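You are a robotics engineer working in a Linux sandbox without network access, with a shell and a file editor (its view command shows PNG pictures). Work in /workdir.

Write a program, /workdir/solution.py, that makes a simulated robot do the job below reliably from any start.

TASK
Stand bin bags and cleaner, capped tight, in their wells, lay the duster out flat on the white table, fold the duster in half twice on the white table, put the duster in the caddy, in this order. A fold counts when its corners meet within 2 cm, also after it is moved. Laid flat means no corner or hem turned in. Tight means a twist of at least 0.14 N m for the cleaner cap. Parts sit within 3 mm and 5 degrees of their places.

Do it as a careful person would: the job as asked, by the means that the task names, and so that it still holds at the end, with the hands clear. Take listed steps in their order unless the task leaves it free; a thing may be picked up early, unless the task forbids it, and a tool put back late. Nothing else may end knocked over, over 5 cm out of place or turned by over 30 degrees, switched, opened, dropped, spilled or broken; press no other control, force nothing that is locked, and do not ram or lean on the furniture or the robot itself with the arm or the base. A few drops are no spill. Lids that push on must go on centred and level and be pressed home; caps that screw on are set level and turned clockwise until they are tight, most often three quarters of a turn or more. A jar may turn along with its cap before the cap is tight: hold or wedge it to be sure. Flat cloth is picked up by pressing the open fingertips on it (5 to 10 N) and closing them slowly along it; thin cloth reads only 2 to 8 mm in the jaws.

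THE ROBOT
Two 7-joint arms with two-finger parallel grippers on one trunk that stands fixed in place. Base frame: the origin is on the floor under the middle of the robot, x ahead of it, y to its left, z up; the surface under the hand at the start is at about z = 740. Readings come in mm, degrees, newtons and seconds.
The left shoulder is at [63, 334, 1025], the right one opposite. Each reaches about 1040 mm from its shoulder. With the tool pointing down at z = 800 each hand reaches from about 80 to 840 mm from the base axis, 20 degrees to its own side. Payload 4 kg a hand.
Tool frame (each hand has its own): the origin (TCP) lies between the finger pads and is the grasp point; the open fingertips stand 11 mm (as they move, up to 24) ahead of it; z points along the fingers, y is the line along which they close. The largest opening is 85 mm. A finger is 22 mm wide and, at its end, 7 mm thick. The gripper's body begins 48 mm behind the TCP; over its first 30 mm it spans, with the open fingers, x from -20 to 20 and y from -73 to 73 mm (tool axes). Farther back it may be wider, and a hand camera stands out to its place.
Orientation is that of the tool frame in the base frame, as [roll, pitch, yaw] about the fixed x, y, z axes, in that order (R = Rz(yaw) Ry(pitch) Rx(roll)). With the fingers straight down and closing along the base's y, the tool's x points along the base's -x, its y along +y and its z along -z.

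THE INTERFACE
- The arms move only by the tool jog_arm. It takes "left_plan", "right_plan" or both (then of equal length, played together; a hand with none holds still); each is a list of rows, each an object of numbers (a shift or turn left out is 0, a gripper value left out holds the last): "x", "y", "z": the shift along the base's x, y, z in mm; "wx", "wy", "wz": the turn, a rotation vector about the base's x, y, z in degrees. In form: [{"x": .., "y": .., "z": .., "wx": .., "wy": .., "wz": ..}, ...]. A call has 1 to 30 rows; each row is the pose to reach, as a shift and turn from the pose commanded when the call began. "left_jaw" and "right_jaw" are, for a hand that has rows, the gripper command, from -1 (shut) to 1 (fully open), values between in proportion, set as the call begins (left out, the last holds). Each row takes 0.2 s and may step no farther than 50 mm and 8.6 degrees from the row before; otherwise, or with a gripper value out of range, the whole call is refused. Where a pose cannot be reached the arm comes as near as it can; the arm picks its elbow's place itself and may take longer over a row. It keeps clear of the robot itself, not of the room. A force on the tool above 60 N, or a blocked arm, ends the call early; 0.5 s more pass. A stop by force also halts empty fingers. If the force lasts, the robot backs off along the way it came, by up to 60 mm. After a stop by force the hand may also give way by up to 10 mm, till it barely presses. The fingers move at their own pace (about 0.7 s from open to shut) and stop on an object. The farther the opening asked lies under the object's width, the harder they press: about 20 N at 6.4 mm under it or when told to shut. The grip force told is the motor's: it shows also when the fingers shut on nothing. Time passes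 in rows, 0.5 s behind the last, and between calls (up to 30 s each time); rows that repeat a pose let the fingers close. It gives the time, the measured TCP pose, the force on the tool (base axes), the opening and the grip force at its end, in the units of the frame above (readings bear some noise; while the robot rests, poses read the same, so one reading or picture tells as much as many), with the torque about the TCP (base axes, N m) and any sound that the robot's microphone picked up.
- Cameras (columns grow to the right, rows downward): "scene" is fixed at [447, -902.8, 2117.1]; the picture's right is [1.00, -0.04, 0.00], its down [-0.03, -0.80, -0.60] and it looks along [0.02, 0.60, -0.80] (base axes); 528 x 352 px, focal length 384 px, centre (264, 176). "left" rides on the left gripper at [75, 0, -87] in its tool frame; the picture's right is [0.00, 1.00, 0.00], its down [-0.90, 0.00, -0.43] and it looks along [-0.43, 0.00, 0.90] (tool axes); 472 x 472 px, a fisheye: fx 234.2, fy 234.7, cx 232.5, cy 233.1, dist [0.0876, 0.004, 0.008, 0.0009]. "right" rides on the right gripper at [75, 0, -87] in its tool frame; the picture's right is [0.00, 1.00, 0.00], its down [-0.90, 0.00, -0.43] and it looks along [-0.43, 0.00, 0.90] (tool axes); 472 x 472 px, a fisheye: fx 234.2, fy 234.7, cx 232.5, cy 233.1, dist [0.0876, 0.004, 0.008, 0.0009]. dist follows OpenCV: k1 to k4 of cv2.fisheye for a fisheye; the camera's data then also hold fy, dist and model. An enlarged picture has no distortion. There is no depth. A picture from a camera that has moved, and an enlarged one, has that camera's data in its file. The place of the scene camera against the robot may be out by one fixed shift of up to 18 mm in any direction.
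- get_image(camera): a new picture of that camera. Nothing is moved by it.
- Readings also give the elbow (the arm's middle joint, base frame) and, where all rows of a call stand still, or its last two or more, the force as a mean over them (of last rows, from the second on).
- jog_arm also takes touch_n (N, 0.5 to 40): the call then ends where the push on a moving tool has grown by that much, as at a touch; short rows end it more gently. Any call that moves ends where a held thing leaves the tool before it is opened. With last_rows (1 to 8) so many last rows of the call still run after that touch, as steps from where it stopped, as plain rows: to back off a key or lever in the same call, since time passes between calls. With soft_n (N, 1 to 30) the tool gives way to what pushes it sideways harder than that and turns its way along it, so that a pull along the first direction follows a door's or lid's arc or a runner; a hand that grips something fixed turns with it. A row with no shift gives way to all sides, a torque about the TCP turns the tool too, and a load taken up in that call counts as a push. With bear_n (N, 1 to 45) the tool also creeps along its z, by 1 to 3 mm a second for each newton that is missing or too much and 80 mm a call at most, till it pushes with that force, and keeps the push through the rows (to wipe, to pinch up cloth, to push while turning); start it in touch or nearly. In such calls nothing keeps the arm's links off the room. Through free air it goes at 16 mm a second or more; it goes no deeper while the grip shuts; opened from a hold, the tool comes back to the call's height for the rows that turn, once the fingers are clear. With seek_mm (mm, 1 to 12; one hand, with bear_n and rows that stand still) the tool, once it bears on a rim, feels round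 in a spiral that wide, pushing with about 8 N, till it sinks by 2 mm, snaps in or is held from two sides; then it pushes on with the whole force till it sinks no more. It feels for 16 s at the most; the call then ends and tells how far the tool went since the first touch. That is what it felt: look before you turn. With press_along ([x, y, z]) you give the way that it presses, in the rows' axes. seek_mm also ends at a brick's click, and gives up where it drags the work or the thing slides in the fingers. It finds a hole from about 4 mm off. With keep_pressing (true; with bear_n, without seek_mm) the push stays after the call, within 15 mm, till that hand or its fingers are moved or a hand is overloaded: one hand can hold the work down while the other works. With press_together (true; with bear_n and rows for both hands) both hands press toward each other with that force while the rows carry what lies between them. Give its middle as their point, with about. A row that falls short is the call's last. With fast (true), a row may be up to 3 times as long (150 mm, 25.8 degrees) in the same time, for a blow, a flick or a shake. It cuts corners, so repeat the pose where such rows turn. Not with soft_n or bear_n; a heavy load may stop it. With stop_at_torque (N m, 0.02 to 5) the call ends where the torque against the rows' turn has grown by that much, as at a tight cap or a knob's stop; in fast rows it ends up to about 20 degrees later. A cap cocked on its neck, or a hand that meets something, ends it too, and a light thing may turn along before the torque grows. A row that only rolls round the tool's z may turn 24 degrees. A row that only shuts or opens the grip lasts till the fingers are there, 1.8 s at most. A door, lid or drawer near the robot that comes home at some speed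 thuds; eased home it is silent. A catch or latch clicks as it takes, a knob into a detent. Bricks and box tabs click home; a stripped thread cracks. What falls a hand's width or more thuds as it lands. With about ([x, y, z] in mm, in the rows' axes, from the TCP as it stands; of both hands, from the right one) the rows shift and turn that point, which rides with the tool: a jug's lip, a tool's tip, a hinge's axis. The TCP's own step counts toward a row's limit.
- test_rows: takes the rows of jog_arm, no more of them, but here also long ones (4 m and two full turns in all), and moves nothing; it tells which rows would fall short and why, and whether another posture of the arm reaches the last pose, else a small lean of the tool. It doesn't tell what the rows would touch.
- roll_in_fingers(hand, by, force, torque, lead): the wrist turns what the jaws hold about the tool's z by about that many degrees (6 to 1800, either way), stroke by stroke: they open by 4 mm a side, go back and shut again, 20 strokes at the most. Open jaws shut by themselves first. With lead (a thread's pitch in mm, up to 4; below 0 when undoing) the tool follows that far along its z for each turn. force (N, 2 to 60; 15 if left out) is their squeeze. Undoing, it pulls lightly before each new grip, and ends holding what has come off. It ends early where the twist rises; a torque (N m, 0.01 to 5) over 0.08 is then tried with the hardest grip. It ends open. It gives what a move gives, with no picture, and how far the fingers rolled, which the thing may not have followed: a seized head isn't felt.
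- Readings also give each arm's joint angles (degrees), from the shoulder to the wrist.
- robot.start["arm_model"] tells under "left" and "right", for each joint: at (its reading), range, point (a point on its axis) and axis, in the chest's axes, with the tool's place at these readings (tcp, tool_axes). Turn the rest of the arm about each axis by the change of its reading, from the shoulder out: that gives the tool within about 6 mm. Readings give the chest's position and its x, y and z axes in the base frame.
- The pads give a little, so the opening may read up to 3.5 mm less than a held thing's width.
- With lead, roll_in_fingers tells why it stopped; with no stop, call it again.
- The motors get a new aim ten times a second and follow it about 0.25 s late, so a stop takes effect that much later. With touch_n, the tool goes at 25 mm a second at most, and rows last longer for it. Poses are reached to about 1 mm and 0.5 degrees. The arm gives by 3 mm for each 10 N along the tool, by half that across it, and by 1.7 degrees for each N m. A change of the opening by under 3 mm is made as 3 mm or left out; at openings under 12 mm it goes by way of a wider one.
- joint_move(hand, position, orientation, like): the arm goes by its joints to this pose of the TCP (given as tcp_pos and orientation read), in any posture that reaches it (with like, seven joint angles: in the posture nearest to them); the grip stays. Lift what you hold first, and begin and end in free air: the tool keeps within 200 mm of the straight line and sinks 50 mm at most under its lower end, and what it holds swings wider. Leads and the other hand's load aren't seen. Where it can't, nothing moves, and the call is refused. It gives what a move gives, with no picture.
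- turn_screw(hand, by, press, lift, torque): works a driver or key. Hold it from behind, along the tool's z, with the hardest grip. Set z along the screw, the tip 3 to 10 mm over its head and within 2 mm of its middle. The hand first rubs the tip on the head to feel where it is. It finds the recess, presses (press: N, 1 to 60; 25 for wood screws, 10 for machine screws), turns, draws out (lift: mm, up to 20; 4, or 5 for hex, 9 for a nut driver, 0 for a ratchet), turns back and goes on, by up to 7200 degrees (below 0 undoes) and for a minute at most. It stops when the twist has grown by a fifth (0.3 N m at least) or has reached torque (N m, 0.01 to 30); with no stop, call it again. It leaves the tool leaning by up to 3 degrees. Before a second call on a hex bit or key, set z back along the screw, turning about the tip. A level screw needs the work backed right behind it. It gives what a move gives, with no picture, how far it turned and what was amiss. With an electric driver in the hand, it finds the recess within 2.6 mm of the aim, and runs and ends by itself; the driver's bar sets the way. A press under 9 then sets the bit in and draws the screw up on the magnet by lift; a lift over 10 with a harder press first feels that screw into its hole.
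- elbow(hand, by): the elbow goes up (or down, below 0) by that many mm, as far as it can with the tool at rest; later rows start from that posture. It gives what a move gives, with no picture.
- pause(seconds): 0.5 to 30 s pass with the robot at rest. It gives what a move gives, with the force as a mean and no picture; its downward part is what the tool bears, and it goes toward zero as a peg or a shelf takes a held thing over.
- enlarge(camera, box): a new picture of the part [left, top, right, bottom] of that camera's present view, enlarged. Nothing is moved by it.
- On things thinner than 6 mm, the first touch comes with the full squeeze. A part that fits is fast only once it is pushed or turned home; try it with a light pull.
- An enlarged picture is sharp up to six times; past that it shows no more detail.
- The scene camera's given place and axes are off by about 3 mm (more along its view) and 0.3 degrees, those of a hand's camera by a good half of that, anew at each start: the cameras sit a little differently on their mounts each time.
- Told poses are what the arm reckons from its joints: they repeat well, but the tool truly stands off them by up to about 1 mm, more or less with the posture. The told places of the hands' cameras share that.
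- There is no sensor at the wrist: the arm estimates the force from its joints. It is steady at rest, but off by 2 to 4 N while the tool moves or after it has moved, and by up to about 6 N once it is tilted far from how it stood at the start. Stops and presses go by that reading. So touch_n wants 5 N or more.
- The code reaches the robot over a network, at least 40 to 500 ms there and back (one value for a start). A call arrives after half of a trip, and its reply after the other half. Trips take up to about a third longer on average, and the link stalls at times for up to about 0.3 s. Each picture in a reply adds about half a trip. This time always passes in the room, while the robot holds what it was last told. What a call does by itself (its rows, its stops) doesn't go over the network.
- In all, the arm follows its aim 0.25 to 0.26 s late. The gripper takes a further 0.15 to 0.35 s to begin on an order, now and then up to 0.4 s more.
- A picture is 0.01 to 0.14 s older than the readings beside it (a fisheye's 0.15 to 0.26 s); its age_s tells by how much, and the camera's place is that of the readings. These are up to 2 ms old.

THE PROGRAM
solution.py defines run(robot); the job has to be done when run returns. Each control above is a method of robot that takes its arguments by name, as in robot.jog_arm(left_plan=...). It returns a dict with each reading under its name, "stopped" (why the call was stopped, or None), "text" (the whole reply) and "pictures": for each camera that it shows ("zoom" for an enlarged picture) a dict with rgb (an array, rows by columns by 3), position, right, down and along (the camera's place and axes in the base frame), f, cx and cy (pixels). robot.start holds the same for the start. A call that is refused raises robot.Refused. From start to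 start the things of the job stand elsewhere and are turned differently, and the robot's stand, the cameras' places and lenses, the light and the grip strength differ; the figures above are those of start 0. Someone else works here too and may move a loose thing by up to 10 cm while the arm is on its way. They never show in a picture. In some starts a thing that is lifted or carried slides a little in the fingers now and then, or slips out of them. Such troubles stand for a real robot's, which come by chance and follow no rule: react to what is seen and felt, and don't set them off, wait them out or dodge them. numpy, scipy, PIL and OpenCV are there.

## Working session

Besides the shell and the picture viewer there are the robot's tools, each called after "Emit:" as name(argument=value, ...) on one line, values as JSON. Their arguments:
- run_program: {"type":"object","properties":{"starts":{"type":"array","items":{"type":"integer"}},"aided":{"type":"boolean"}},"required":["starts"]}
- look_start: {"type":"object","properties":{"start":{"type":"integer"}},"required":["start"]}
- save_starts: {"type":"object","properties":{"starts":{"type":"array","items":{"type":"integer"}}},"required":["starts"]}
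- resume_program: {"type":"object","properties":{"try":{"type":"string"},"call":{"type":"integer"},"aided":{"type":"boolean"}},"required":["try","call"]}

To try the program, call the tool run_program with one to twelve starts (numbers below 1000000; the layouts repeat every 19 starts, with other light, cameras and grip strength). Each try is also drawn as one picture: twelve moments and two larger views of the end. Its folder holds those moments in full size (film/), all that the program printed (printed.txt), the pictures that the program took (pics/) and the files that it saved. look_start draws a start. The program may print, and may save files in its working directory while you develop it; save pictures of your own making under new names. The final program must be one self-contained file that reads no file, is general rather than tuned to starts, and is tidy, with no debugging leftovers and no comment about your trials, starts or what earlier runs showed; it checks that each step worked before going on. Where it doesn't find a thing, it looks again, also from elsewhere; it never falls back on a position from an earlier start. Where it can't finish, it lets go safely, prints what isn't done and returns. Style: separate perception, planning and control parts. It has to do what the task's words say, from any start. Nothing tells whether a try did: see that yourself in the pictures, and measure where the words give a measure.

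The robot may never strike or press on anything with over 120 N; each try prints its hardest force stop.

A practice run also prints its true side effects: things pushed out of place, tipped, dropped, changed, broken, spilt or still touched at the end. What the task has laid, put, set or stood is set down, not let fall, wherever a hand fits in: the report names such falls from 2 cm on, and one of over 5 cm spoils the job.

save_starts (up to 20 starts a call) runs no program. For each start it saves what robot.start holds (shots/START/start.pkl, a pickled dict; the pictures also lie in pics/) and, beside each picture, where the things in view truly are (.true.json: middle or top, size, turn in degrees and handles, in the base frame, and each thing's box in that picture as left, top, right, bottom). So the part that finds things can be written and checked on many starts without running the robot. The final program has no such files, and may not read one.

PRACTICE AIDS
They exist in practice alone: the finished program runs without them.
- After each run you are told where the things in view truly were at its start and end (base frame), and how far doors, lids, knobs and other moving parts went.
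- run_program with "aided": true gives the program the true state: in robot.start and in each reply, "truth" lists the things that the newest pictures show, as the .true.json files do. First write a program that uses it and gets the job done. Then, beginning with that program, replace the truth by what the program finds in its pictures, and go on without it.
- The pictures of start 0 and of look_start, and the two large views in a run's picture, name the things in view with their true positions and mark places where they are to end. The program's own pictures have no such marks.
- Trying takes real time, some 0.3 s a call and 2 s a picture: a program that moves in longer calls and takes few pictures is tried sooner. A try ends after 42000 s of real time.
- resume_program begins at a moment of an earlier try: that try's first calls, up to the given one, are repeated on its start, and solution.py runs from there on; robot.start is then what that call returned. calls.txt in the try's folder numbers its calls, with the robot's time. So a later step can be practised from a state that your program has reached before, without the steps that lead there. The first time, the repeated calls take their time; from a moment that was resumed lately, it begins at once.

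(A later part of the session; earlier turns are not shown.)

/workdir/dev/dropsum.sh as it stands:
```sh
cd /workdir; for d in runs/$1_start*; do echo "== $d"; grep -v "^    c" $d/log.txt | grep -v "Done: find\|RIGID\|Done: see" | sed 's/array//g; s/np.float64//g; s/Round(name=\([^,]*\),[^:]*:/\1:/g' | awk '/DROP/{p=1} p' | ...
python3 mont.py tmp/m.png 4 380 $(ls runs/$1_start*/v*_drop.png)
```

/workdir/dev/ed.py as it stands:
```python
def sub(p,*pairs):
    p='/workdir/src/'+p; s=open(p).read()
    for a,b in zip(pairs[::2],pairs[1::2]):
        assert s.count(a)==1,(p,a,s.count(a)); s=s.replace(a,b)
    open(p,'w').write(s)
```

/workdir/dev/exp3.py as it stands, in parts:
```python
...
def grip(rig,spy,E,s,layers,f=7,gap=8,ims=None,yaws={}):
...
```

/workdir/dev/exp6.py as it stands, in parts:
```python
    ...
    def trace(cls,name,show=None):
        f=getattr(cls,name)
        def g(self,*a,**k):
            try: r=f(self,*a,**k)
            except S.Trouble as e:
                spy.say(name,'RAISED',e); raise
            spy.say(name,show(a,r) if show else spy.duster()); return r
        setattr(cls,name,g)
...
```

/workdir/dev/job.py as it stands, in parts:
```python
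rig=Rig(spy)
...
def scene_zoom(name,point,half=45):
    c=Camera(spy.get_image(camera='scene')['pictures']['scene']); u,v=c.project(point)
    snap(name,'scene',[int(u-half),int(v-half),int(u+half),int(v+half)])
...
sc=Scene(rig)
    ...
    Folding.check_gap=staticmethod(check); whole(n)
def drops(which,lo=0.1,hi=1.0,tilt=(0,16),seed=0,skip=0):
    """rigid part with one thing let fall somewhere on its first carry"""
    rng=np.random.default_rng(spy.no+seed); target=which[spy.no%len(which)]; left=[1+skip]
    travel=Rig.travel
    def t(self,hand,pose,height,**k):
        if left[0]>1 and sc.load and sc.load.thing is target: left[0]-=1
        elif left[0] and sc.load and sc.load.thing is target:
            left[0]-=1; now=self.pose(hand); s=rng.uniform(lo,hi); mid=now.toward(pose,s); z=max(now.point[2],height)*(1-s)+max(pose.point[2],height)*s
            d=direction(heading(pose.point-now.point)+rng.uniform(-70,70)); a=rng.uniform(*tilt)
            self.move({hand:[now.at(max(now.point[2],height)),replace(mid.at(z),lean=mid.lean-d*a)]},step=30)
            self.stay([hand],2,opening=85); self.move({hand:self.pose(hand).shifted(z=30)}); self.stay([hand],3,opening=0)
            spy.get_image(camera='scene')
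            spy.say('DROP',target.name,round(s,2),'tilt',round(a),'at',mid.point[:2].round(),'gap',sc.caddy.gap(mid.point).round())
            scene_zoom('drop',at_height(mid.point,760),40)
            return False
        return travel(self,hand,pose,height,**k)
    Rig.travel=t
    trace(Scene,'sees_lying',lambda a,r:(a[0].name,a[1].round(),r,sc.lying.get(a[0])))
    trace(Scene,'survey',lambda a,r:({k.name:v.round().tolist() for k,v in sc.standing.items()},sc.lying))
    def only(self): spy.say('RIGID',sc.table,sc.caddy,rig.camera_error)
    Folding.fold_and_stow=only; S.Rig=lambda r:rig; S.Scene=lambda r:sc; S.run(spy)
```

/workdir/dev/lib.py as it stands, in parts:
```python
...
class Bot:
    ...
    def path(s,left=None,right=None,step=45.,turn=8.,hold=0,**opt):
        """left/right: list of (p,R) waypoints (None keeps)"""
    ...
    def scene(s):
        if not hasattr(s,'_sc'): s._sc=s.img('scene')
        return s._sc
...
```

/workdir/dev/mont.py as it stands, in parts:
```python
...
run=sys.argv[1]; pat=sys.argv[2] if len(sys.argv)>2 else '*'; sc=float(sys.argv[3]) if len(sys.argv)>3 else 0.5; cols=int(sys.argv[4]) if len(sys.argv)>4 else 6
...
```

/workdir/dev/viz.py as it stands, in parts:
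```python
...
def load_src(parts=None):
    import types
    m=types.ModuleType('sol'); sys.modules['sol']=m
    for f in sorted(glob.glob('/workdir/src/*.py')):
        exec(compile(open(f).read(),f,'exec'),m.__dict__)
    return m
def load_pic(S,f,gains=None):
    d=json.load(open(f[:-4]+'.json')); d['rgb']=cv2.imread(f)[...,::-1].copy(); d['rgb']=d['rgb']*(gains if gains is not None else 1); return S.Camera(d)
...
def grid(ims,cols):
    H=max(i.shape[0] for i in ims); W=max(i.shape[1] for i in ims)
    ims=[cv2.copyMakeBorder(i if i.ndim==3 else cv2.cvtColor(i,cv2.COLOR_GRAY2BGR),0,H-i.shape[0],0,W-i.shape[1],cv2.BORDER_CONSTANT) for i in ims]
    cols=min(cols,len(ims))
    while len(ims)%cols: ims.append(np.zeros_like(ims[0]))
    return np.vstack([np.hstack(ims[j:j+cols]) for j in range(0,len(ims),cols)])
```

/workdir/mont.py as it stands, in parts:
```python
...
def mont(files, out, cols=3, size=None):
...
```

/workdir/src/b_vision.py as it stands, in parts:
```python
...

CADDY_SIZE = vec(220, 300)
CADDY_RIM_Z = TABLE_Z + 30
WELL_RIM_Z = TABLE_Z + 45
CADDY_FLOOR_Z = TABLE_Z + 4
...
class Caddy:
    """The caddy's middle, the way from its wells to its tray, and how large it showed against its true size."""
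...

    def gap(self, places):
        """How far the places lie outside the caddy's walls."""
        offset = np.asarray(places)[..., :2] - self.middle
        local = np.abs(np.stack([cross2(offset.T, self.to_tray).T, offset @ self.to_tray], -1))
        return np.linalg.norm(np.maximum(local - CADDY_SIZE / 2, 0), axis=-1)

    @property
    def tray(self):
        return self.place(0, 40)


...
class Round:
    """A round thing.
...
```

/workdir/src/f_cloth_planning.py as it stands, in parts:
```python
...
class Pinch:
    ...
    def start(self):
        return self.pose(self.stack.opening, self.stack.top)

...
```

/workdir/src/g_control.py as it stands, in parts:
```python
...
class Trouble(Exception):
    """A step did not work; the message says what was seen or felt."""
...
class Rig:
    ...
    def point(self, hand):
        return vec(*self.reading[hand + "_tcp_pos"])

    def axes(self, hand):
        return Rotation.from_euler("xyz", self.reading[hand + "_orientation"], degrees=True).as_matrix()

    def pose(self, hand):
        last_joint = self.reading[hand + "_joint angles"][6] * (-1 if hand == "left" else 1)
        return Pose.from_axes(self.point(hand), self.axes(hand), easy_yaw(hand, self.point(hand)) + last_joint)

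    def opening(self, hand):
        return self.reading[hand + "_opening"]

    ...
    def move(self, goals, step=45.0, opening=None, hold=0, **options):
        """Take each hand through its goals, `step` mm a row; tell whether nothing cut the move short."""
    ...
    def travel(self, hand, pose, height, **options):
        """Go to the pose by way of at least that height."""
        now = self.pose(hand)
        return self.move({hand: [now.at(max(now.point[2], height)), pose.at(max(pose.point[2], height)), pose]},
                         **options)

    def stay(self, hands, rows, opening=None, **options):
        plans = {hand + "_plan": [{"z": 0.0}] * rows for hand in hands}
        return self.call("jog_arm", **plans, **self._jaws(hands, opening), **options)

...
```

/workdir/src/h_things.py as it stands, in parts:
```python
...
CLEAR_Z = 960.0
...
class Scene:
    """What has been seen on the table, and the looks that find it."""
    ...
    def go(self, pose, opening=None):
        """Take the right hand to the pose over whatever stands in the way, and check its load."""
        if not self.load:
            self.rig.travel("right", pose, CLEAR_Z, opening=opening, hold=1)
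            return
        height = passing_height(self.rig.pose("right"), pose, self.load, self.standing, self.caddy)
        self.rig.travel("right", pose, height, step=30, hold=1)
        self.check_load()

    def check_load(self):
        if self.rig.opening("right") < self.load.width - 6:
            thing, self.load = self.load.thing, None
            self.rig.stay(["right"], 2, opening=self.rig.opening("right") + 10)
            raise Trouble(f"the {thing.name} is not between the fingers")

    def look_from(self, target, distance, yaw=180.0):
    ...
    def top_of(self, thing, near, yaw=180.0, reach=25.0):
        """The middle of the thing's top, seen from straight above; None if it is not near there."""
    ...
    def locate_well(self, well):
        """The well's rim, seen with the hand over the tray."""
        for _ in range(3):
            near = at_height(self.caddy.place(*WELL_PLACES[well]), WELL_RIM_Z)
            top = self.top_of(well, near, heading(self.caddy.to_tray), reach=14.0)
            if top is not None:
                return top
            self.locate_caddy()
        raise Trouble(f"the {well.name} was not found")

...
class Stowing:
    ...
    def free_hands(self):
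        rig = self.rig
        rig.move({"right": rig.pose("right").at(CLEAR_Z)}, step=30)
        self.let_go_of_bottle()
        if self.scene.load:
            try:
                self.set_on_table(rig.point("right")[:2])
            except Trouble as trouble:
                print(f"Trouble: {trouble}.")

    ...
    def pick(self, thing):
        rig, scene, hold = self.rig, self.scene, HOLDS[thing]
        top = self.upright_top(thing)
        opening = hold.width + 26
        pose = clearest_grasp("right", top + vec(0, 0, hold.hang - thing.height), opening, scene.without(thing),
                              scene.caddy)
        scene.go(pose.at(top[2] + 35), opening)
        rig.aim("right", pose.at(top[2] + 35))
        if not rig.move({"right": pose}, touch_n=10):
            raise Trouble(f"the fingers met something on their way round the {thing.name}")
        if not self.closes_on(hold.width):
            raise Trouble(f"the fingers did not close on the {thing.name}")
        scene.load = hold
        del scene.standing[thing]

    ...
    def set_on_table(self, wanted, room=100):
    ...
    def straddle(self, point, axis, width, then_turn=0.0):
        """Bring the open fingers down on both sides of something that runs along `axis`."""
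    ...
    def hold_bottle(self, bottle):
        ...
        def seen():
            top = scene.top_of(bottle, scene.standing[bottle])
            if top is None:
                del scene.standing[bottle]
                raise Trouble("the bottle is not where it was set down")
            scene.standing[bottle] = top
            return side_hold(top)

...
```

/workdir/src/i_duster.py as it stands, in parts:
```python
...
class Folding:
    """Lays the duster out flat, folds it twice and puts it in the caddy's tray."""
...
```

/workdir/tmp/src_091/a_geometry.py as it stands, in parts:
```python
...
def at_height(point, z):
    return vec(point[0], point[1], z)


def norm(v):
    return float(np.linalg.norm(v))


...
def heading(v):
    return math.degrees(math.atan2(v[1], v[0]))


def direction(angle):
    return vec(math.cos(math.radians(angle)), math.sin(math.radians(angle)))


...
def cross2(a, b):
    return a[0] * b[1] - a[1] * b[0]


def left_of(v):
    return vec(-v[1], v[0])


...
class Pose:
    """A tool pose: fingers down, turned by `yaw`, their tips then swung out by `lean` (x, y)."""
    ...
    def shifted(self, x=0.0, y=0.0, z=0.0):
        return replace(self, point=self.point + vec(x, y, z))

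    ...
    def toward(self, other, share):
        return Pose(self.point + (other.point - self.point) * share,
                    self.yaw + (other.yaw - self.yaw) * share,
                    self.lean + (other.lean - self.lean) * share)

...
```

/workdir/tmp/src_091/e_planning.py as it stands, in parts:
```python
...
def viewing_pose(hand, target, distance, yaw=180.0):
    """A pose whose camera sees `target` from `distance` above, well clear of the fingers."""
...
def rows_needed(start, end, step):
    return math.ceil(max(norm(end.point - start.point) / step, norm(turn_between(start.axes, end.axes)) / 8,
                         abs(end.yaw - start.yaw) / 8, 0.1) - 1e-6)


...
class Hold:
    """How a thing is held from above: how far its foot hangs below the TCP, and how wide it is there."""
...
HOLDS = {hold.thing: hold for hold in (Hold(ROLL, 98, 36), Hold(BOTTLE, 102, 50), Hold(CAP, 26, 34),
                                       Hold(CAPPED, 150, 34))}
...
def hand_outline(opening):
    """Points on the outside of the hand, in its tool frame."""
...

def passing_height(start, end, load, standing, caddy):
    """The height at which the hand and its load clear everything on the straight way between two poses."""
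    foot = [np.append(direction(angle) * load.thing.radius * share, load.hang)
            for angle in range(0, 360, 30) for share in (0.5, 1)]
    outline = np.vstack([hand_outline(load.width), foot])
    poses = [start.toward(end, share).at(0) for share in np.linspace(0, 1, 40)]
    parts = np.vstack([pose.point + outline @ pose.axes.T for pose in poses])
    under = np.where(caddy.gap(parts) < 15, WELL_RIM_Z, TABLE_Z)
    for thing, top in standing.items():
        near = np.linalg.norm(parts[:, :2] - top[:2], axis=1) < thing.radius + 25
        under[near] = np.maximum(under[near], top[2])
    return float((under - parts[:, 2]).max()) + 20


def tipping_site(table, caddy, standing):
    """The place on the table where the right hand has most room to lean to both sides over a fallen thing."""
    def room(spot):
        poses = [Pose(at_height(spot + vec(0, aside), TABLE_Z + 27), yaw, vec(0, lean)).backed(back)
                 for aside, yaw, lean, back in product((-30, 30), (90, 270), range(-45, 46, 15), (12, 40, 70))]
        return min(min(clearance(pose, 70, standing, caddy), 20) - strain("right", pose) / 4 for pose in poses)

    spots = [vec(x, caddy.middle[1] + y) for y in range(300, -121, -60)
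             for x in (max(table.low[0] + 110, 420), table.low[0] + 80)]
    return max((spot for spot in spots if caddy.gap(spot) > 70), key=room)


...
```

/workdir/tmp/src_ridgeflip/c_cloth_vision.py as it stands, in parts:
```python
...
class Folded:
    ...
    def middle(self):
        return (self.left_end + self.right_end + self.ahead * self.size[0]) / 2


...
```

View /workdir/runs/095_start1322/film.png

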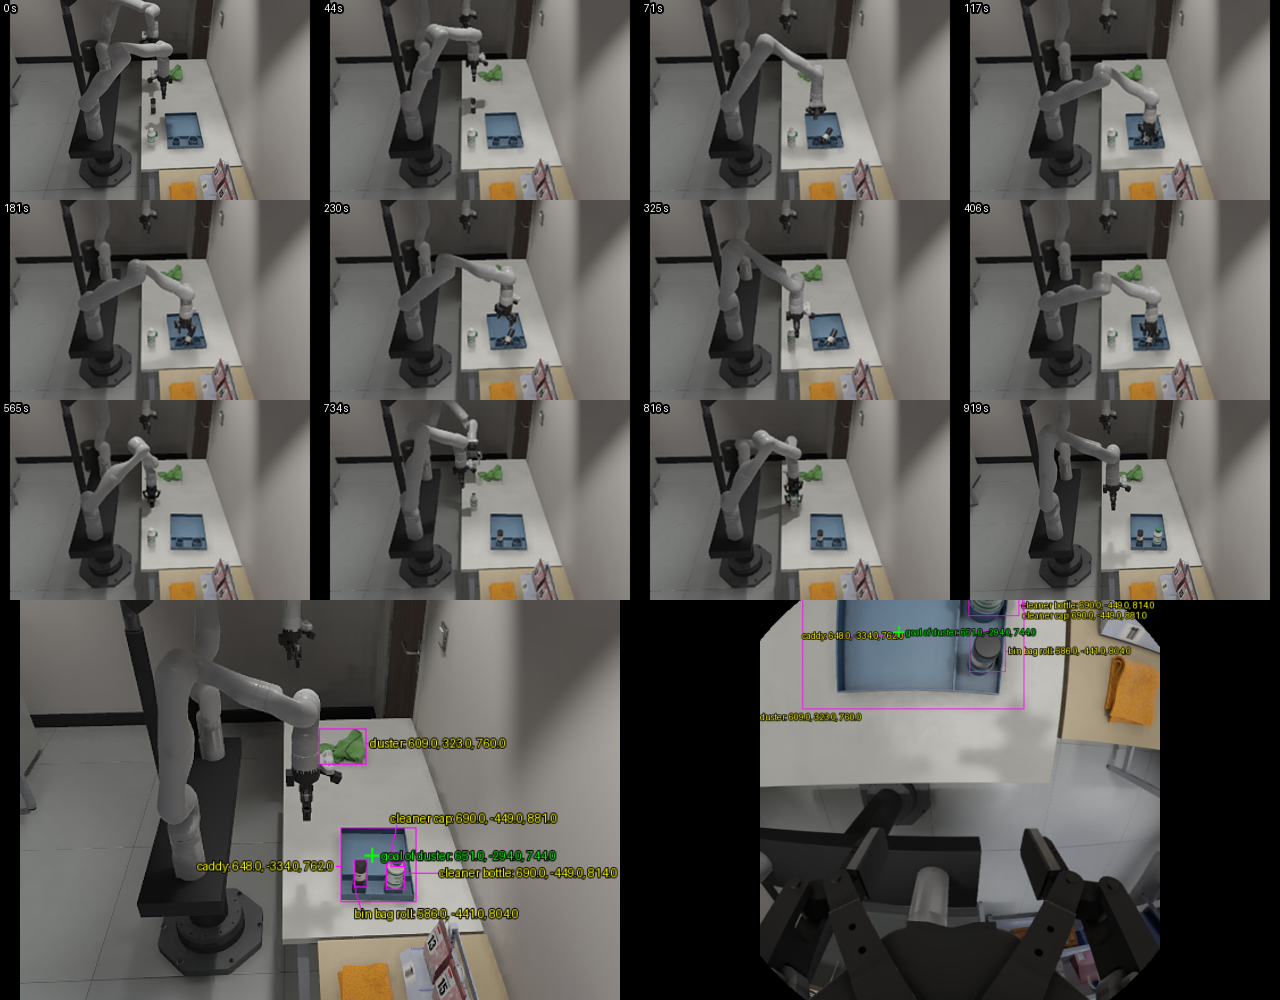

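```bash
cd /workdir; cat > tmp/t1.py <<'E'
import sys; sys.path.insert(0,'dev')
from viz import *
S=load_src()
ims=[]
for d in ('runs/095_start1322/pics/','runs/093_start1302/pics/','runs/093_start1305/pics/','runs/089_start111/pics/'):
    n=0
    for f in sorted(glob.glob(d+'*_zoom.png')):
        c=load_pic(S,f)
        if 1012<c.position[2]<1031 and n<4:
            im=cv2.resize(cv2.imread(f),(380,380)); cv2.putText(im,d[5:18]+' '+f[-12:-9],(4,14),0,0.5,(0,255,255),1); ims.append(im); n+=1
cv2.imwrite('tmp/m.png',grid(ims,4))
E
python3 tmp/t1.py; sed 's/ # .*//' runs/095_start1322/log.txt | sed -n '/c55 /,/c66 /p' | cut -c1-150
```

```text
    c55 t=100.3 jog_arm right_jaw=0.41 |r n=13 p=[627.7,-409.3,828.0] f=[-1.3,-0.1,-0.3] tz=-0.03 o=60.0 g=0.1 j=[-21,50,-25,75,22,59,52]
    c56 t=103.1 jog_arm touch_n=12 |r n=2 p=[628.2,-410.4,788.6] f=[-1.5,1.2,2.7] tz=-0.03 o=60.0 g=0.1 j=[-20,54,-24,76,23,55,51] !! stopped in row 2
    c57 t=105.5 jog_arm right_jaw=-1.0 |r n=3 p=[630.0,-411.2,792.4] f=[-1.9,-0.7,4.1] tz=0.47 o=42.0 g=36.6 j=[-21,53,-24,77,23,54,52]
    c58 t=107.5 jog_arm right_jaw=0.41 |r n=2 p=[629.6,-411.3,792.4] f=[-2.5,0.9,-1.7] tz=0.03 o=60.0 g=0.0 j=[-21,53,-24,77,23,54,52]
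    c59 t=110.0 jog_arm right_jaw=0.41 |r n=9 p=[639.8,-416.1,822.5] f=[-1.3,1.0,0.5] tz=0.12 o=60.0 g=0.1 j=[-20,52,-23,71,21,61,53]
    c60 t=112.6 jog_arm touch_n=12 |r n=2 p=[640.0,-416.7,788.4] f=[-2.9,1.2,0.6] tz=0.08 o=60.4 g=1.5 j=[-20,55,-23,73,22,57,53] !! stopped in row 2 
    c61 t=114.8 jog_arm right_jaw=-1.0 |r n=3 p=[638.7,-415.0,791.8] f=[-7.9,2.8,7.5] tz=0.37 o=42.0 g=36.7 j=[-20,54,-23,73,22,57,53]
    c62 t=116.9 jog_arm right_jaw=0.41 |r n=2 p=[638.7,-415.0,791.8] f=[-1.2,0.7,-0.6] tz=-0.03 o=60.4 g=0.0 j=[-20,54,-23,73,22,57,53]
    c63 t=119.3 jog_arm right_jaw=0.41 |r n=9 p=[615.2,-403.5,822.7] f=[-2.0,0.7,-0.5] tz=0.0 o=60.4 g=0.0 j=[-19,49,-22,79,20,57,51]
    c64 t=121.1 jog_arm touch_n=12 |r n=2 p=[619.1,-406.3,814.3] f=[-1.4,0.3,0.8] tz=0.05 o=60.4 g=0.1 j=[-20,49,-22,80,21,53,51] !! stopped in row 1 
    c65 t=122.9 jog_arm right_jaw=-1.0 |r n=3 p=[623.6,-410.8,828.0] f=[-1.2,-3.9,17.5] tz=0.03 o=0.0 g=28.3 j=[-20,48,-22,79,20,54,51]
    c66 t=125.1 jog_arm right_jaw=0.41 |r n=2 p=[623.6,-411.2,827.5] f=[0.0,0.2,-0.2] tz=0.08 o=60.4 g=0.0 j=[-20,48,-22,79,20,54,51]
```

View /workdir/tmp/m.png

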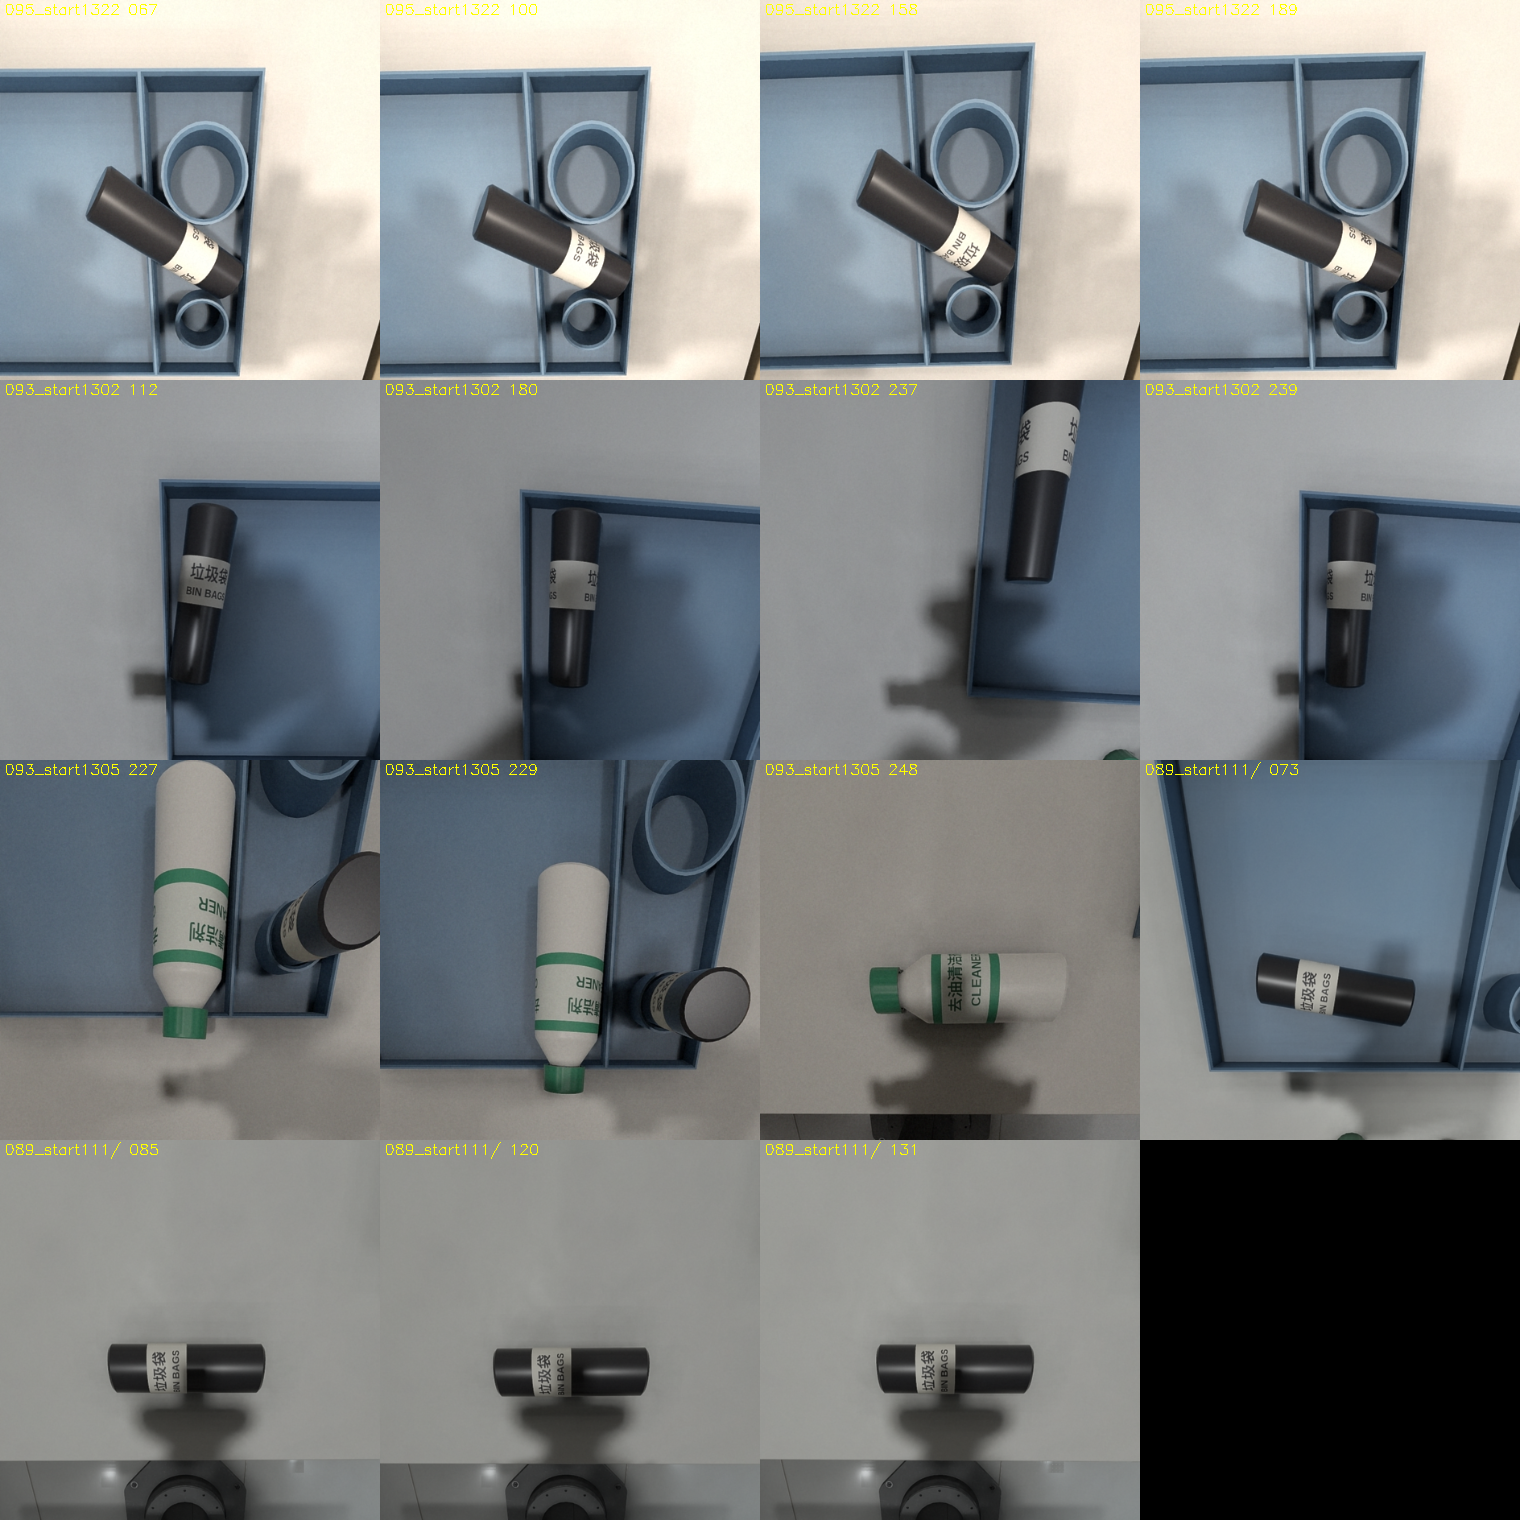

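```bash
cd /workdir; grep -c with_neighbour src/*.py; cat > tmp/e.py <<'E'
import sys; sys.path.insert(0,'dev')
from ed import sub
sub('b_vision.py','''CADDY_SIZE = vec(220, 300)
''','''CADDY_SIZE = vec(220, 300)
TRAY_SIDE = 214.0
''')
sub('b_vision.py','''    def gap(self, places):
        """How far the places lie outside the caddy's walls."""
        offset = np.asarray(places)[..., :2] - self.middle
        local = np.abs(np.stack([cross2(offset.T, self.to_tray).T, offset @ self.to_tray], -1))
        return np.linalg.norm(np.maximum(local - CADDY_SIZE / 2, 0), axis=-1)
''','''    def _offsets(self, places, origin):
        offset = np.asarray(places)[..., :2] - origin
        return np.abs(np.stack([offset @ left_of(self.to_tray), offset @ self.to_tray], -1))

    def gap(self, places):
        """How far the places lie outside the caddy's walls."""
        return np.linalg.norm(np.maximum(self._offsets(places, self.middle) - CADDY_SIZE / 2, 0), axis=-1)

    def room(self, places):
        """How far the places lie from the walls, outside the caddy or in its tray."""
        return np.maximum(self.gap(places), TRAY_SIDE / 2 - self._offsets(places, self.tray).max(-1))
''')
old=open('src/e_planning.py').read()
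a=old.index('def passing_height'); b=old.index('def tipping_site')
sub('e_planning.py',old[a:b],'''def low_way(start, end, load, standing, caddy):
    """Poses from one pose straight to another that take the hand and its load just over what is on the way."""
    foot = [np.append(direction(angle) * load.thing.radius * share, load.hang)
            for angle in range(0, 360, 30) for share in (0.5, 1)]
    outline = np.vstack([hand_outline(load.width), foot])
    poses = [start.toward(end, share).at(0) for share in np.linspace(0, 1, 4 * rows_needed(start, end, 30) + 1)]
    parts = np.array([pose.point + outline @ pose.axes.T for pose in poses])
    under = np.where(caddy.gap(parts) < 15, WELL_RIM_Z, TABLE_Z)
    for thing, top in standing.items():
        near = np.linalg.norm(parts[..., :2] - top[:2], axis=-1) < thing.radius + 25
        under[near] = np.maximum(under[near], top[2])
    needed = ndimage.maximum_filter1d((under - parts[..., 2]).max(1) + 20, 9)[::4]
    heights = np.concatenate([start.point[2:], needed, end.point[2:]])
    heights = np.minimum(np.maximum.accumulate(heights), np.maximum.accumulate(heights[::-1])[::-1])
    return [pose.at(height) for pose, height in zip(poses[::4], heights[1:])] + [end]


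def fallen_grips(thing, middle, axis, caddy):
    """Places on a lying thing to close the fingers on, those with room beside the caddy's walls first."""
    ahead, left = axis[:2], left_of(axis)

    def worth(along, aside):
        swept = [middle[:2] + ahead * (along + edge) + left * offset for edge in (-11, 11) for side in (1, -1)
                 for offset in np.linspace(side * thing.radius, side * (thing.radius + 19) + aside, 12)]
        return np.minimum(caddy.room(np.array(swept)), 3).mean() - abs(along) / 400 - abs(aside) / 120

    options = sorted(product(np.linspace(-0.3, 0.3, 5) * thing.height, (-10, -5, 0, 5, 10)), key=lambda o: -worth(*o))
    return [(along, middle[:2] + ahead * along + left * aside) for along, aside in options]


''')
sub('h_things.py','''        if not self.load:
            self.rig.travel("right", pose, CLEAR_Z, opening=opening, hold=1)
            return
        height = passing_height(self.rig.pose("right"), pose, self.load, self.standing, self.caddy)
        self.rig.travel("right", pose, height, step=30, hold=1)
        self.check_load()
''','''        rig = self.rig
        if self.load:
            rig.move({"right": low_way(rig.pose("right"), pose, self.load, self.standing, self.caddy)}, step=30, hold=1)
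            self.check_load()
        else:
            rig.travel("right", pose, CLEAR_Z, opening=opening, hold=1)
''')
E
python3 tmp/e.py; sed -n '/def shift_fallen/,/def tip/p' src/h_things.py
```

```text
src/a_geometry.py:0
src/b_vision.py:2
src/c_cloth_vision.py:0
src/e_planning.py:0
src/f_cloth_planning.py:0
src/g_control.py:0
src/h_things.py:1
src/i_duster.py:0
src/j_job.py:0
    def shift_fallen(self, thing, middle, axis, site):
        """Lay the thing along y on the site, where the hand can lean over it from either end."""
        rig, scene = self.rig, self.scene
        turn, width = wrap(90 - heading(axis), 180), 2 * thing.radius
        for aside in (0, 16, -16):
            self.straddle(at_height(middle + vec(-axis[1], axis[0], 0) * aside, TABLE_Z + 27), axis, width, turn)
            if self.closes_on(width):
                break
        else:
            raise Trouble(f"the fingers did not close on the fallen {thing.name}")
        scene.load = Hold(replace(thing, radius=thing.height / 2 + 10), 31, width)
        scene.go(Pose(at_height(site, TABLE_Z + 50), rig.pose("right").yaw + turn))
        scene.load = None
        self.put_down(TABLE_Z + 24, width)

    def tip(self, thing, point, axis, rest_height):
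```

```bash
cd /workdir; cat > tmp/e.py <<'E'
import sys; sys.path.insert(0,'dev')
from ed import sub
old=open('src/e_planning.py').read()
a=old.index('def fallen_grips'); b=old.index('def tipping_site')
sub('e_planning.py',old[a:b],'''def fallen_grip(thing, middle, axis, caddy):
    """How far along and aside of a lying thing's middle the fingers have most room between the caddy's walls."""
    def worth(grip):
        along, aside = grip
        swept = [middle[:2] + axis[:2] * (along + edge) + left_of(axis) * offset
                 for edge, side in product((-11, 11), (1, -1))
                 for offset in np.linspace(side * thing.radius, side * (thing.radius + 19) + aside, 12)]
        return np.minimum(caddy.room(swept), 3).mean() - abs(along) / 400 - abs(aside) / 120

    return max(product(np.linspace(-0.3, 0.3, 5) * thing.height, (-10, -5, 0, 5, 10)), key=worth)


''')
sub('h_things.py','''        for aside in (0, 16, -16):
            self.straddle(at_height(middle + vec(-axis[1], axis[0], 0) * aside, TABLE_Z + 27), axis, width, turn)
''','''        along, aside = fallen_grip(thing, middle, axis, scene.caddy)
        for rolled in (0, 16, -16):
            place = middle[:2] + axis[:2] * along + left_of(axis) * (aside + rolled)
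            self.straddle(at_height(place, TABLE_Z + 27), axis, width, turn)
''')
sub('h_things.py','''        scene.load = Hold(replace(thing, radius=thing.height / 2 + 10), 31, width)
        scene.go(Pose(at_height(site, TABLE_Z + 50), rig.pose("right").yaw + turn))
''','''        hang = rig.point("right")[2] - TABLE_Z + 4
        scene.load = Hold(replace(thing, radius=thing.height / 2 + abs(along) + 10), hang, width)
        place = site + direction(heading(axis) + turn) * along
        scene.go(Pose(at_height(place, TABLE_Z + hang + 20), rig.pose("right").yaw + turn))
''')
sub('h_things.py','''        rig, scene = self.rig, self.scene
        site = tipping_site(scene.table, scene.caddy, scene.standing)
''','''        rig, scene = self.rig, self.scene
        site = tipping_site(scene.table, scene.caddy, scene.standing)
''')
sub('h_things.py','''            top = scene.top_of(bottle, scene.standing[bottle])
''','''            top = scene.top_of(bottle, scene.standing[bottle], yaw=265.0)
''')
E
python3 tmp/e.py; grep -n "along" src/h_things.py; python3 - <<'E'
import sys; sys.path.insert(0,'/workdir/dev')
from viz import *
S=load_src(); v=S.vec
c=S.Caddy(v(620,-320),v(0,1),1.)
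print(S.fallen_grip(S.ROLL,v(627.5,-409.5,758),v(-.515,-.857,0),c))
print(S.fallen_grip(S.ROLL,v(400,-409.5,758),v(-.515,-.857,0),c))
c2=S.Caddy(v(470,-370),v(0,1),1.)
print(S.fallen_grip(S.ROLL,v(508.25,-248.75,758),v(.988,-.156,0),c2))
c3=S.Caddy(v(570,-370),v(0,1),1.)
print(S.fallen_grip(S.CAPPED,v(520,-408.5,758),v(-.999,.05,0),c3))
for p in S.low_way(S.Pose(v(429,-498,766),180),S.viewing_pose('right',v(443,-80,880),175,265),S.HOLDS[S.CAP],{S.BOTTLE:v(443,-80,880),S.ROLL:v(566,-431,864)},c): print(p.point.round(),round(p.yaw))
for p in S.low_way(S.Pose(v(424,-174,838),180),S.viewing_pose('right',v(564,-432,785),205,90),S.HOLDS[S.ROLL],{S.BOTTLE:v(392,-381,880)},c): print(p.point.round(),round(p.yaw))
E
```

```text
119:        """Slanting views to both sides from each place along the table, `depth` in from its near edge."""
121:        for along in places:
122:            self.look_from(at_height(self.table.low + vec(depth, along), TABLE_Z), 320)
330:        """Bring the open fingers down on both sides of something that runs along `axis`."""
332:        yaw = yaw_closing_along("right", point, left_of(axis), then_turn)
339:        """Lay the thing along y on the site, where the hand can lean over it from either end."""
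342:        along, aside = fallen_grip(thing, middle, axis, scene.caddy)
344:            place = middle[:2] + axis[:2] * along + left_of(axis) * (aside + rolled)
351:        scene.load = Hold(replace(thing, radius=thing.height / 2 + abs(along) + 10), hang, width)
352:        place = site + direction(heading(axis) + turn) * along
360:        yaw = yaw_closing_along("right", point, left_of(axis))
(np.float64(-36.0), -10)
(np.float64(0.0), 0)
(np.float64(36.0), -10)
(np.float64(22.049999999999994), -10)
[ 429. -498.  799.] 180
[ 430. -473.  799.] 186
[ 430. -449.  799.] 192
[ 431. -424.  799.] 198
[ 431. -400.  799.] 204
[ 432. -375.  799.] 210
[ 432. -351.  799.] 216
[ 433. -326.  799.] 222
[ 433. -302.  799.] 229
[ 434. -277.  799.] 235
[ 434. -253.  799.] 241
[ 435. -228.  815.] 247
[ 435. -204.  815.] 253
[ 436. -179.  815.] 259
[ 436. -155.  815.] 265
[ 436. -155.  968.] 265
[ 424. -174.  858.] 180
[ 436. -189.  858.] 172
[ 447. -204.  858.] 165
[ 459. -220.  858.] 158
[ 471. -235.  903.] 150
[ 482. -250.  903.] 142
[ 494. -266.  903.] 135
[ 506. -281.  903.] 128
[ 517. -296.  903.] 120
[ 529. -311.  903.] 112
[ 541. -326.  903.] 105
[ 552. -342.  903.] 98
[ 564. -357.  903.] 90
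[ 564. -357.  903.] 90
```

```bash
cd /workdir; sed 's/ # .*//' runs/095_start1325/log.txt | sed -n '/c36 /,/c49 /p' | cut -c1-260; grep -l "seek_mm" runs/0[6-9]*/log.txt | wc -l; grep -h "seek_mm" runs/0[6-9]*/log.txt | sed 's/ # .*//' | cut -c1-220 | head -20
```

```text
    c36 t=63.5 jog_arm  |r n=1 p=[423.8,-173.4,895.8] f=[0.8,0.8,1.5] tz=0.04 o=62.3 g=0.1 j=[9,24,-20,109,11,49,-4]
    c37 t=66.5 jog_arm touch_n=10 |r n=2 p=[424.3,-173.8,837.5] f=[-0.4,-0.7,1.9] tz=0.24 o=62.3 g=0.1 j=[10,30,-17,112,13,39,-6]
    c38 t=68.3 jog_arm right_jaw=-1.0 |r n=3 p=[424.0,-173.6,837.9] f=[0.1,-0.5,2.1] tz=0.22 o=36.0 g=34.9 j=[10,30,-17,112,13,39,-6]
    c39 t=73.2 jog_arm  |r n=21 p=[566.2,-356.7,902.5] f=[0.1,0.7,-0.3] tz=0.18 o=33.2 g=34.7 j=[4,35,12,86,-8,60,-80]
    c41 t=75.3 jog_arm  |r n=6 p=[565.8,-432.0,899.1] f=[-1.2,0.0,3.3] tz=0.1 o=32.9 g=34.2 j=[-4,36,13,85,-9,60,-72]
    c42 t=76.2 jog_arm  |r n=1 p=[565.6,-432.2,899.0] f=[-0.6,-1.1,6.4] tz=0.11 o=32.9 g=34.2 j=[-4,36,13,85,-9,60,-72]
    c43 t=77.0 jog_arm  |r n=1 p=[565.6,-433.2,899.0] f=[-1.7,-1.0,9.5] tz=-0.01 o=32.9 g=35.1 j=[-4,36,13,85,-9,60,-72]
    c44 t=77.8 jog_arm  |r n=1 p=[565.7,-433.0,899.1] f=[-1.0,-3.4,13.1] tz=0.01 o=32.9 g=34.8 j=[-3,36,13,85,-8,60,-72]
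    c45 t=79.1 jog_arm touch_n=7 |r n=19 p=[565.9,-434.0,898.8] f=[-0.2,-0.1,0.6] tz=0.01 o=32.9 g=35.5 j=[-4,36,13,85,-8,60,-72] !! stopped in row 3 (right hand): the force on the tool changed by as much as was asked; the commanded pose now lies on the row's 
    c46 t=80.4 jog_arm bear_n=6 |r n=3 p=[565.9,-434.7,898.7] f=[-2.1,-1.8,6.8] tz=0.08 o=32.9 g=35.1 j=[-4,36,13,85,-9,60,-72]
    c47 t=93.6 jog_arm bear_n=10 seek_mm=6 |r n=2 p=[558.5,-433.9,891.0] f=[1.2,-0.1,0.7] tz=0.02 o=0.0 g=20.5 j=[-4,35,13,87,-8,58,-69] !! the right tool went since the first touch: [-7.5, 0.6, -7.5] | stopped in row 2 (right hand): the held thing left the to
    c48 t=97.4 jog_arm touch_n=7 |r n=16 p=[558.1,-434.4,843.2] f=[0.7,0.1,1.6] tz=0.27 o=0.0 g=20.6 j=[-4,39,12,90,-10,51,-68]
    c49 t=98.8 jog_arm right_jaw=-0.76 |r n=2 p=[558.6,-434.5,843.0] f=[1.5,-0.2,0.6] tz=0.27 o=9.9 g=0.1 j=[-4,39,12,90,-10,51,-68]
17
    c96 t=178.9 jog_arm bear_n=10 seek_mm=6 |r n=2 p=[493.0,-73.4,902.6] f=[-1.0,-9.7,7.5] tz=0.1 o=33.2 g=32.0 j=[25,35,-9,86,7,60,-37] !! the right tool went since the first touch: [0.1, 6.2, 0.3]
    c96 t=161.8 jog_arm bear_n=10 seek_mm=6 |r n=2 p=[396.6,-130.2,898.9] f=[0.0,-0.1,0.3] tz=0.16 o=33.7 g=23.8 j=[17,23,-19,110,12,48,-42] !! the right tool went since the first touch: [-4.0, 0.6, -8.3] | stopped in ro
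    c96 t=186.0 jog_arm bear_n=10 seek_mm=6 |r n=2 p=[397.1,-30.2,897.7] f=[-0.3,3.3,0.7] tz=0.02 o=33.5 g=26.5 j=[39,29,-3,98,2,54,-43] !! the right tool went since the first touch: [-1.7, 0.6, -10.0] | stopped in row 2
    c120 t=192.8 jog_arm bear_n=10 seek_mm=6 |r n=2 p=[395.3,-130.3,902.0] f=[0.8,1.1,0.5] tz=0.09 o=33.7 g=24.0 j=[19,22,-16,110,9,48,-39] !! the right tool went since the first touch: [-5.4, -0.1, -5.9] | stopped in ro
    c120 t=242.8 jog_arm bear_n=10 seek_mm=6 |r n=2 p=[441.6,-73.5,906.1] f=[-3.2,1.0,6.6] tz=0.02 o=32.8 g=29.1 j=[31,29,-4,96,2,56,-35] !! the right tool went since the first touch: [0.9, 6.7, 0.1]
    c97 t=187.1 jog_arm bear_n=10 seek_mm=6 |r n=2 p=[395.2,-28.4,898.9] f=[2.0,0.0,0.9] tz=0.08 o=33.7 g=42.4 j=[40,28,-3,98,3,54,-45] !! the right tool went since the first touch: [-4.2, 0.7, -8.2] | stopped in row 2 (
    c46 t=105.0 jog_arm bear_n=10 seek_mm=6 |r n=2 p=[609.4,-377.3,871.9] f=[-1.3,-9.0,9.9] tz=0.06 o=35.7 g=24.4 j=[2,42,12,79,-8,60,-78] !! the right tool went since the first touch: [-6.0, 4.4, -0.4]
    c98 t=170.1 jog_arm bear_n=10 seek_mm=6 |r n=2 p=[396.8,-130.9,900.2] f=[0.1,0.2,0.4] tz=0.19 o=33.5 g=29.5 j=[13,24,-24,109,12,50,-42] !! the right tool went since the first touch: [-4.3, 0.8, -8.3] | stopped in row
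    c94 t=185.5 jog_arm bear_n=10 seek_mm=6 |r n=2 p=[399.3,-29.6,898.3] f=[-2.1,-2.4,2.3] tz=0.13 o=33.7 g=19.5 j=[38,29,-5,98,4,54,-46] !! the right tool went since the first touch: [-1.4, 0.8, -9.9] | stopped in row 2
    c94 t=169.2 jog_arm bear_n=10 seek_mm=6 |r n=2 p=[395.9,-29.5,899.5] f=[0.3,-1.4,1.6] tz=-0.16 o=33.5 g=41.4 j=[40,28,-4,98,4,54,-46] !! the right tool went since the first touch: [-4.3, 1.0, -8.3] | stopped in row 2
    c96 t=173.4 jog_arm bear_n=10 seek_mm=6 |r n=2 p=[399.6,-31.9,898.5] f=[-0.8,-0.6,2.0] tz=0.05 o=33.6 g=23.7 j=[22,31,-28,98,17,55,-57] !! the right tool went since the first touch: [-1.1, -0.2, -8.0] | stopped in ro
    c92 t=161.5 jog_arm bear_n=10 seek_mm=6 |r n=2 p=[399.3,-29.0,898.7] f=[-0.2,-1.2,1.5] tz=-0.1 o=33.6 g=29.2 j=[23,32,-28,97,17,56,-58] !! the right tool went since the first touch: [-1.6, 1.0, -8.9] | stopped in row
    c99 t=189.7 jog_arm bear_n=10 seek_mm=6 |r n=2 p=[395.2,-130.6,899.4] f=[-0.8,-0.3,1.6] tz=-0.03 o=33.5 g=37.9 j=[14,23,-22,110,11,48,-42] !! the right tool went since the first touch: [-4.6, -1.0, -8.0] | stopped in
    c290 t=522.0 jog_arm bear_n=10 seek_mm=6 |r n=2 p=[396.1,-131.1,900.7] f=[-0.6,-0.2,-0.1] tz=-0.2 o=33.6 g=42.9 j=[44,21,17,111,-8,48,-22] !! the right tool went since the first touch: [-5.5, -1.6, -8.2] | stopped in
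    c96 t=203.7 jog_arm bear_n=10 seek_mm=6 |r n=2 p=[394.1,-30.2,897.5] f=[1.8,-1.6,1.1] tz=0.1 o=33.2 g=22.9 j=[25,30,-26,100,18,53,-59] !! the right tool went since the first touch: [-5.4, -0.8, -9.0] | stopped in row
    c99 t=176.4 jog_arm bear_n=10 seek_mm=6 |r n=2 p=[395.7,-132.6,900.4] f=[0.9,-0.4,0.5] tz=0.08 o=33.6 g=41.8 j=[13,23,-23,110,11,48,-41] !! the right tool went since the first touch: [-5.0, -2.3, -8.1] | stopped in r
    c47 t=93.6 jog_arm bear_n=10 seek_mm=6 |r n=2 p=[558.5,-433.9,891.0] f=[1.2,-0.1,0.7] tz=0.02 o=0.0 g=20.5 j=[-4,35,13,87,-8,58,-69] !! the right tool went since the first touch: [-7.5, 0.6, -7.5] | stopped in row 2 
```

```bash
cd /workdir; python3 - <<'E'
import glob,re,collections
H=collections.Counter()
for f in sorted(glob.glob('runs/0[3-9]*/log.txt')):
    o0=None; prev=''
    for l in open(f):
        m=re.search(r'\|r n=\d+ p=\[([^\]]*)\] f=\S+ tz=\S+ o=([\d.]+) g=([\d.]+)',l)
        if not m: continue
        o=float(m[2])
        if 'right_jaw' in l:
            if o0 is not None and n>=3:
                H[(round(o0/7),round(dev*2)/2)]+=1
                if 1.2<dev<8: print(f,l.split()[0],o0,round(dev,1))
            o0=o if 'right_jaw=-1.0' in l and 30<o<52 and 'touch_n=10' in prev else None; dev=0; n=0
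        elif o0 is not None: dev=max(dev,abs(o-o0)); n+=1
        prev=l
for k in sorted(H): print(k,H[k])
E
```

```text
(5, 0.0) 298
(5, 0.5) 23
(5, 1.0) 2
(5, 10.5) 1
(5, 36.0) 1
(7, 0.0) 94
(7, 0.5) 14
```

```bash
cd /workdir; cat > tmp/e.py <<'E'
import sys; sys.path.insert(0,'dev')
from ed import sub
sub('h_things.py','''        if self.rig.opening("right") < self.load.width - 6:
            thing, self.load = self.load.thing, None
            self.rig.stay(["right"], 2, opening=self.rig.opening("right") + 10)
            raise Trouble(f"the {thing.name} is not between the fingers")
''','''        load, opening = self.load, self.rig.opening("right")
        if opening < load.width - 6:
            self.load = None
            self.rig.stay(["right"], 2, opening=opening + 10)
            raise Trouble(f"the {load.thing.name} is not between the fingers")
        if abs(opening - load.width) > 1.8:
            self.load = replace(load, hang=load.hang + 16, width=opening)
            raise Trouble(f"the {load.thing.name} has slid in the fingers")
''')
sub('h_things.py','''        scene.load = hold
''','''        scene.load = replace(hold, width=rig.opening("right"))
''')
sub('h_things.py','''        if self.scene.load:
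            try:
                self.set_on_table(rig.point("right")[:2])
''','''        for _ in range(3):
            try:
                if self.scene.load:
                    self.set_on_table(rig.point("right")[:2])
''')
sub('h_things.py','''        scene.load = Hold(replace(thing, radius=thing.height / 2 + abs(along) + 10), hang, width)
        place = site + direction(heading(axis) + turn) * along
        scene.go(Pose(at_height(place, TABLE_Z + hang + 20), rig.pose("right").yaw + turn))
        scene.load = None
''','''        load = Hold(replace(thing, radius=thing.height / 2 + abs(along) + 10), hang, width)
        goal = Pose(at_height(site + direction(heading(axis) + turn) * along, TABLE_Z + hang + 20), grip.yaw + turn)
        rig.move({"right": low_way(grip, goal, load, scene.standing, scene.caddy)}, step=30)
''')
sub('h_things.py','''        hang = rig.point("right")[2] - TABLE_Z + 4
''','''        grip = rig.pose("right")
        hang = grip.point[2] - TABLE_Z + 4
''')
sub('e_planning.py','under[near] = np.maximum(under[near], top[2])','under[near] = np.maximum(under[near], top[2] + 15)')
E
python3 tmp/e.py; python3 - <<'E'
s=open('/workdir/dev/job.py').read()
a=s.index('def drops(')
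s=s[:a]+'''def drops(which,lo=0.1,hi=1.0,tilt=(0,16),seed=0,skip=0):
    """rigid part with one thing let fall somewhere on its first carry"""
    rng=np.random.default_rng(spy.no+seed); target=which[spy.no%len(which)]; left=[1+skip]
    go=Scene.go
    def t(self,pose,opening=None):
        if left[0]>1 and sc.load and sc.load.thing is target: left[0]-=1
        elif left[0] and sc.load and sc.load.thing is target:
            left[0]-=1; now=rig.pose('right'); way=low_way(now,pose,sc.load,sc.standing,sc.caddy); s=rng.uniform(lo,hi); way=way[:max(1,round(s*len(way)))]; mid=way[-1]
            d=direction(heading(pose.point-now.point)+rng.uniform(-70,70)); a=rng.uniform(*tilt)
            rig.move({'right':way+[replace(mid,lean=mid.lean-d*a)]},step=30)
            rig.stay(['right'],2,opening=85); rig.move({'right':rig.pose('right').shifted(z=30)}); rig.stay(['right'],3,opening=0)
            spy.say('DROP',target.name,round(s,2),'tilt',round(a),'at',mid.point.round(),'gap',sc.caddy.gap(mid.point).round())
            scene_zoom('drop',at_height(mid.point,760),40)
            return self.check_load()
        return go(self,pose,opening)
    Scene.go=t
    rims=S.find_rims
    def spied(c,thing,near,reach):
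        r=rims(c,thing,near,reach)
        if r[1]<0.8: spy.say('RIMS',thing.name,near.round(),(r[0]-near).round(1),round(r[1],2))
        return r
    S.find_rims=spied
    trace(Scene,'sees_lying',lambda a,r:(a[0].name,a[1].round(),r,sc.lying.get(a[0])))
    def only(self): spy.say('RIGID',sc.table,sc.caddy,rig.camera_error)
    Folding.fold_and_stow=only; S.Rig=lambda r:rig; S.Scene=lambda r:sc; S.run(spy)
'''
open('/workdir/dev/job.py','w').write(s)
E
cat > dev/dropsum.sh <<'E'
cd /workdir; for d in runs/$1_start*; do echo "== $d"; sed 's/ # .*//' $d/log.txt | grep "^\[\|seek_mm\|held thing\|Error\|File" | grep -v "Done: [fcl]\|RIGID\|Done: st" | sed 's/array//g; s/np.float64//g; s/Round(name=\([^,]*\),[^:]*:/\1:/g; s/ f=.*!!/ !!/' | cut -c1-170; done
python3 mont.py tmp/m.png 4 380 $(ls runs/$1_start*/v*_drop.png)
E
cat > tmp/trials.py <<'E'
exec(open('/workdir/dev/job.py').read())
if spy.no<1346: drops([None])
else: drops([ROLL,CAP],0.4,1.0,(0,12))
E
sed -n '/def free_hands/,/# Picking/p' src/h_things.py
```

```text
    def free_hands(self):
        rig = self.rig
        rig.move({"right": rig.pose("right").at(CLEAR_Z)}, step=30)
        self.let_go_of_bottle()
        for _ in range(3):
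            try:
                if self.scene.load:
                    self.set_on_table(rig.point("right")[:2])
            except Trouble as trouble:
                print(f"Trouble: {trouble}.")

    # Picking and placing
```

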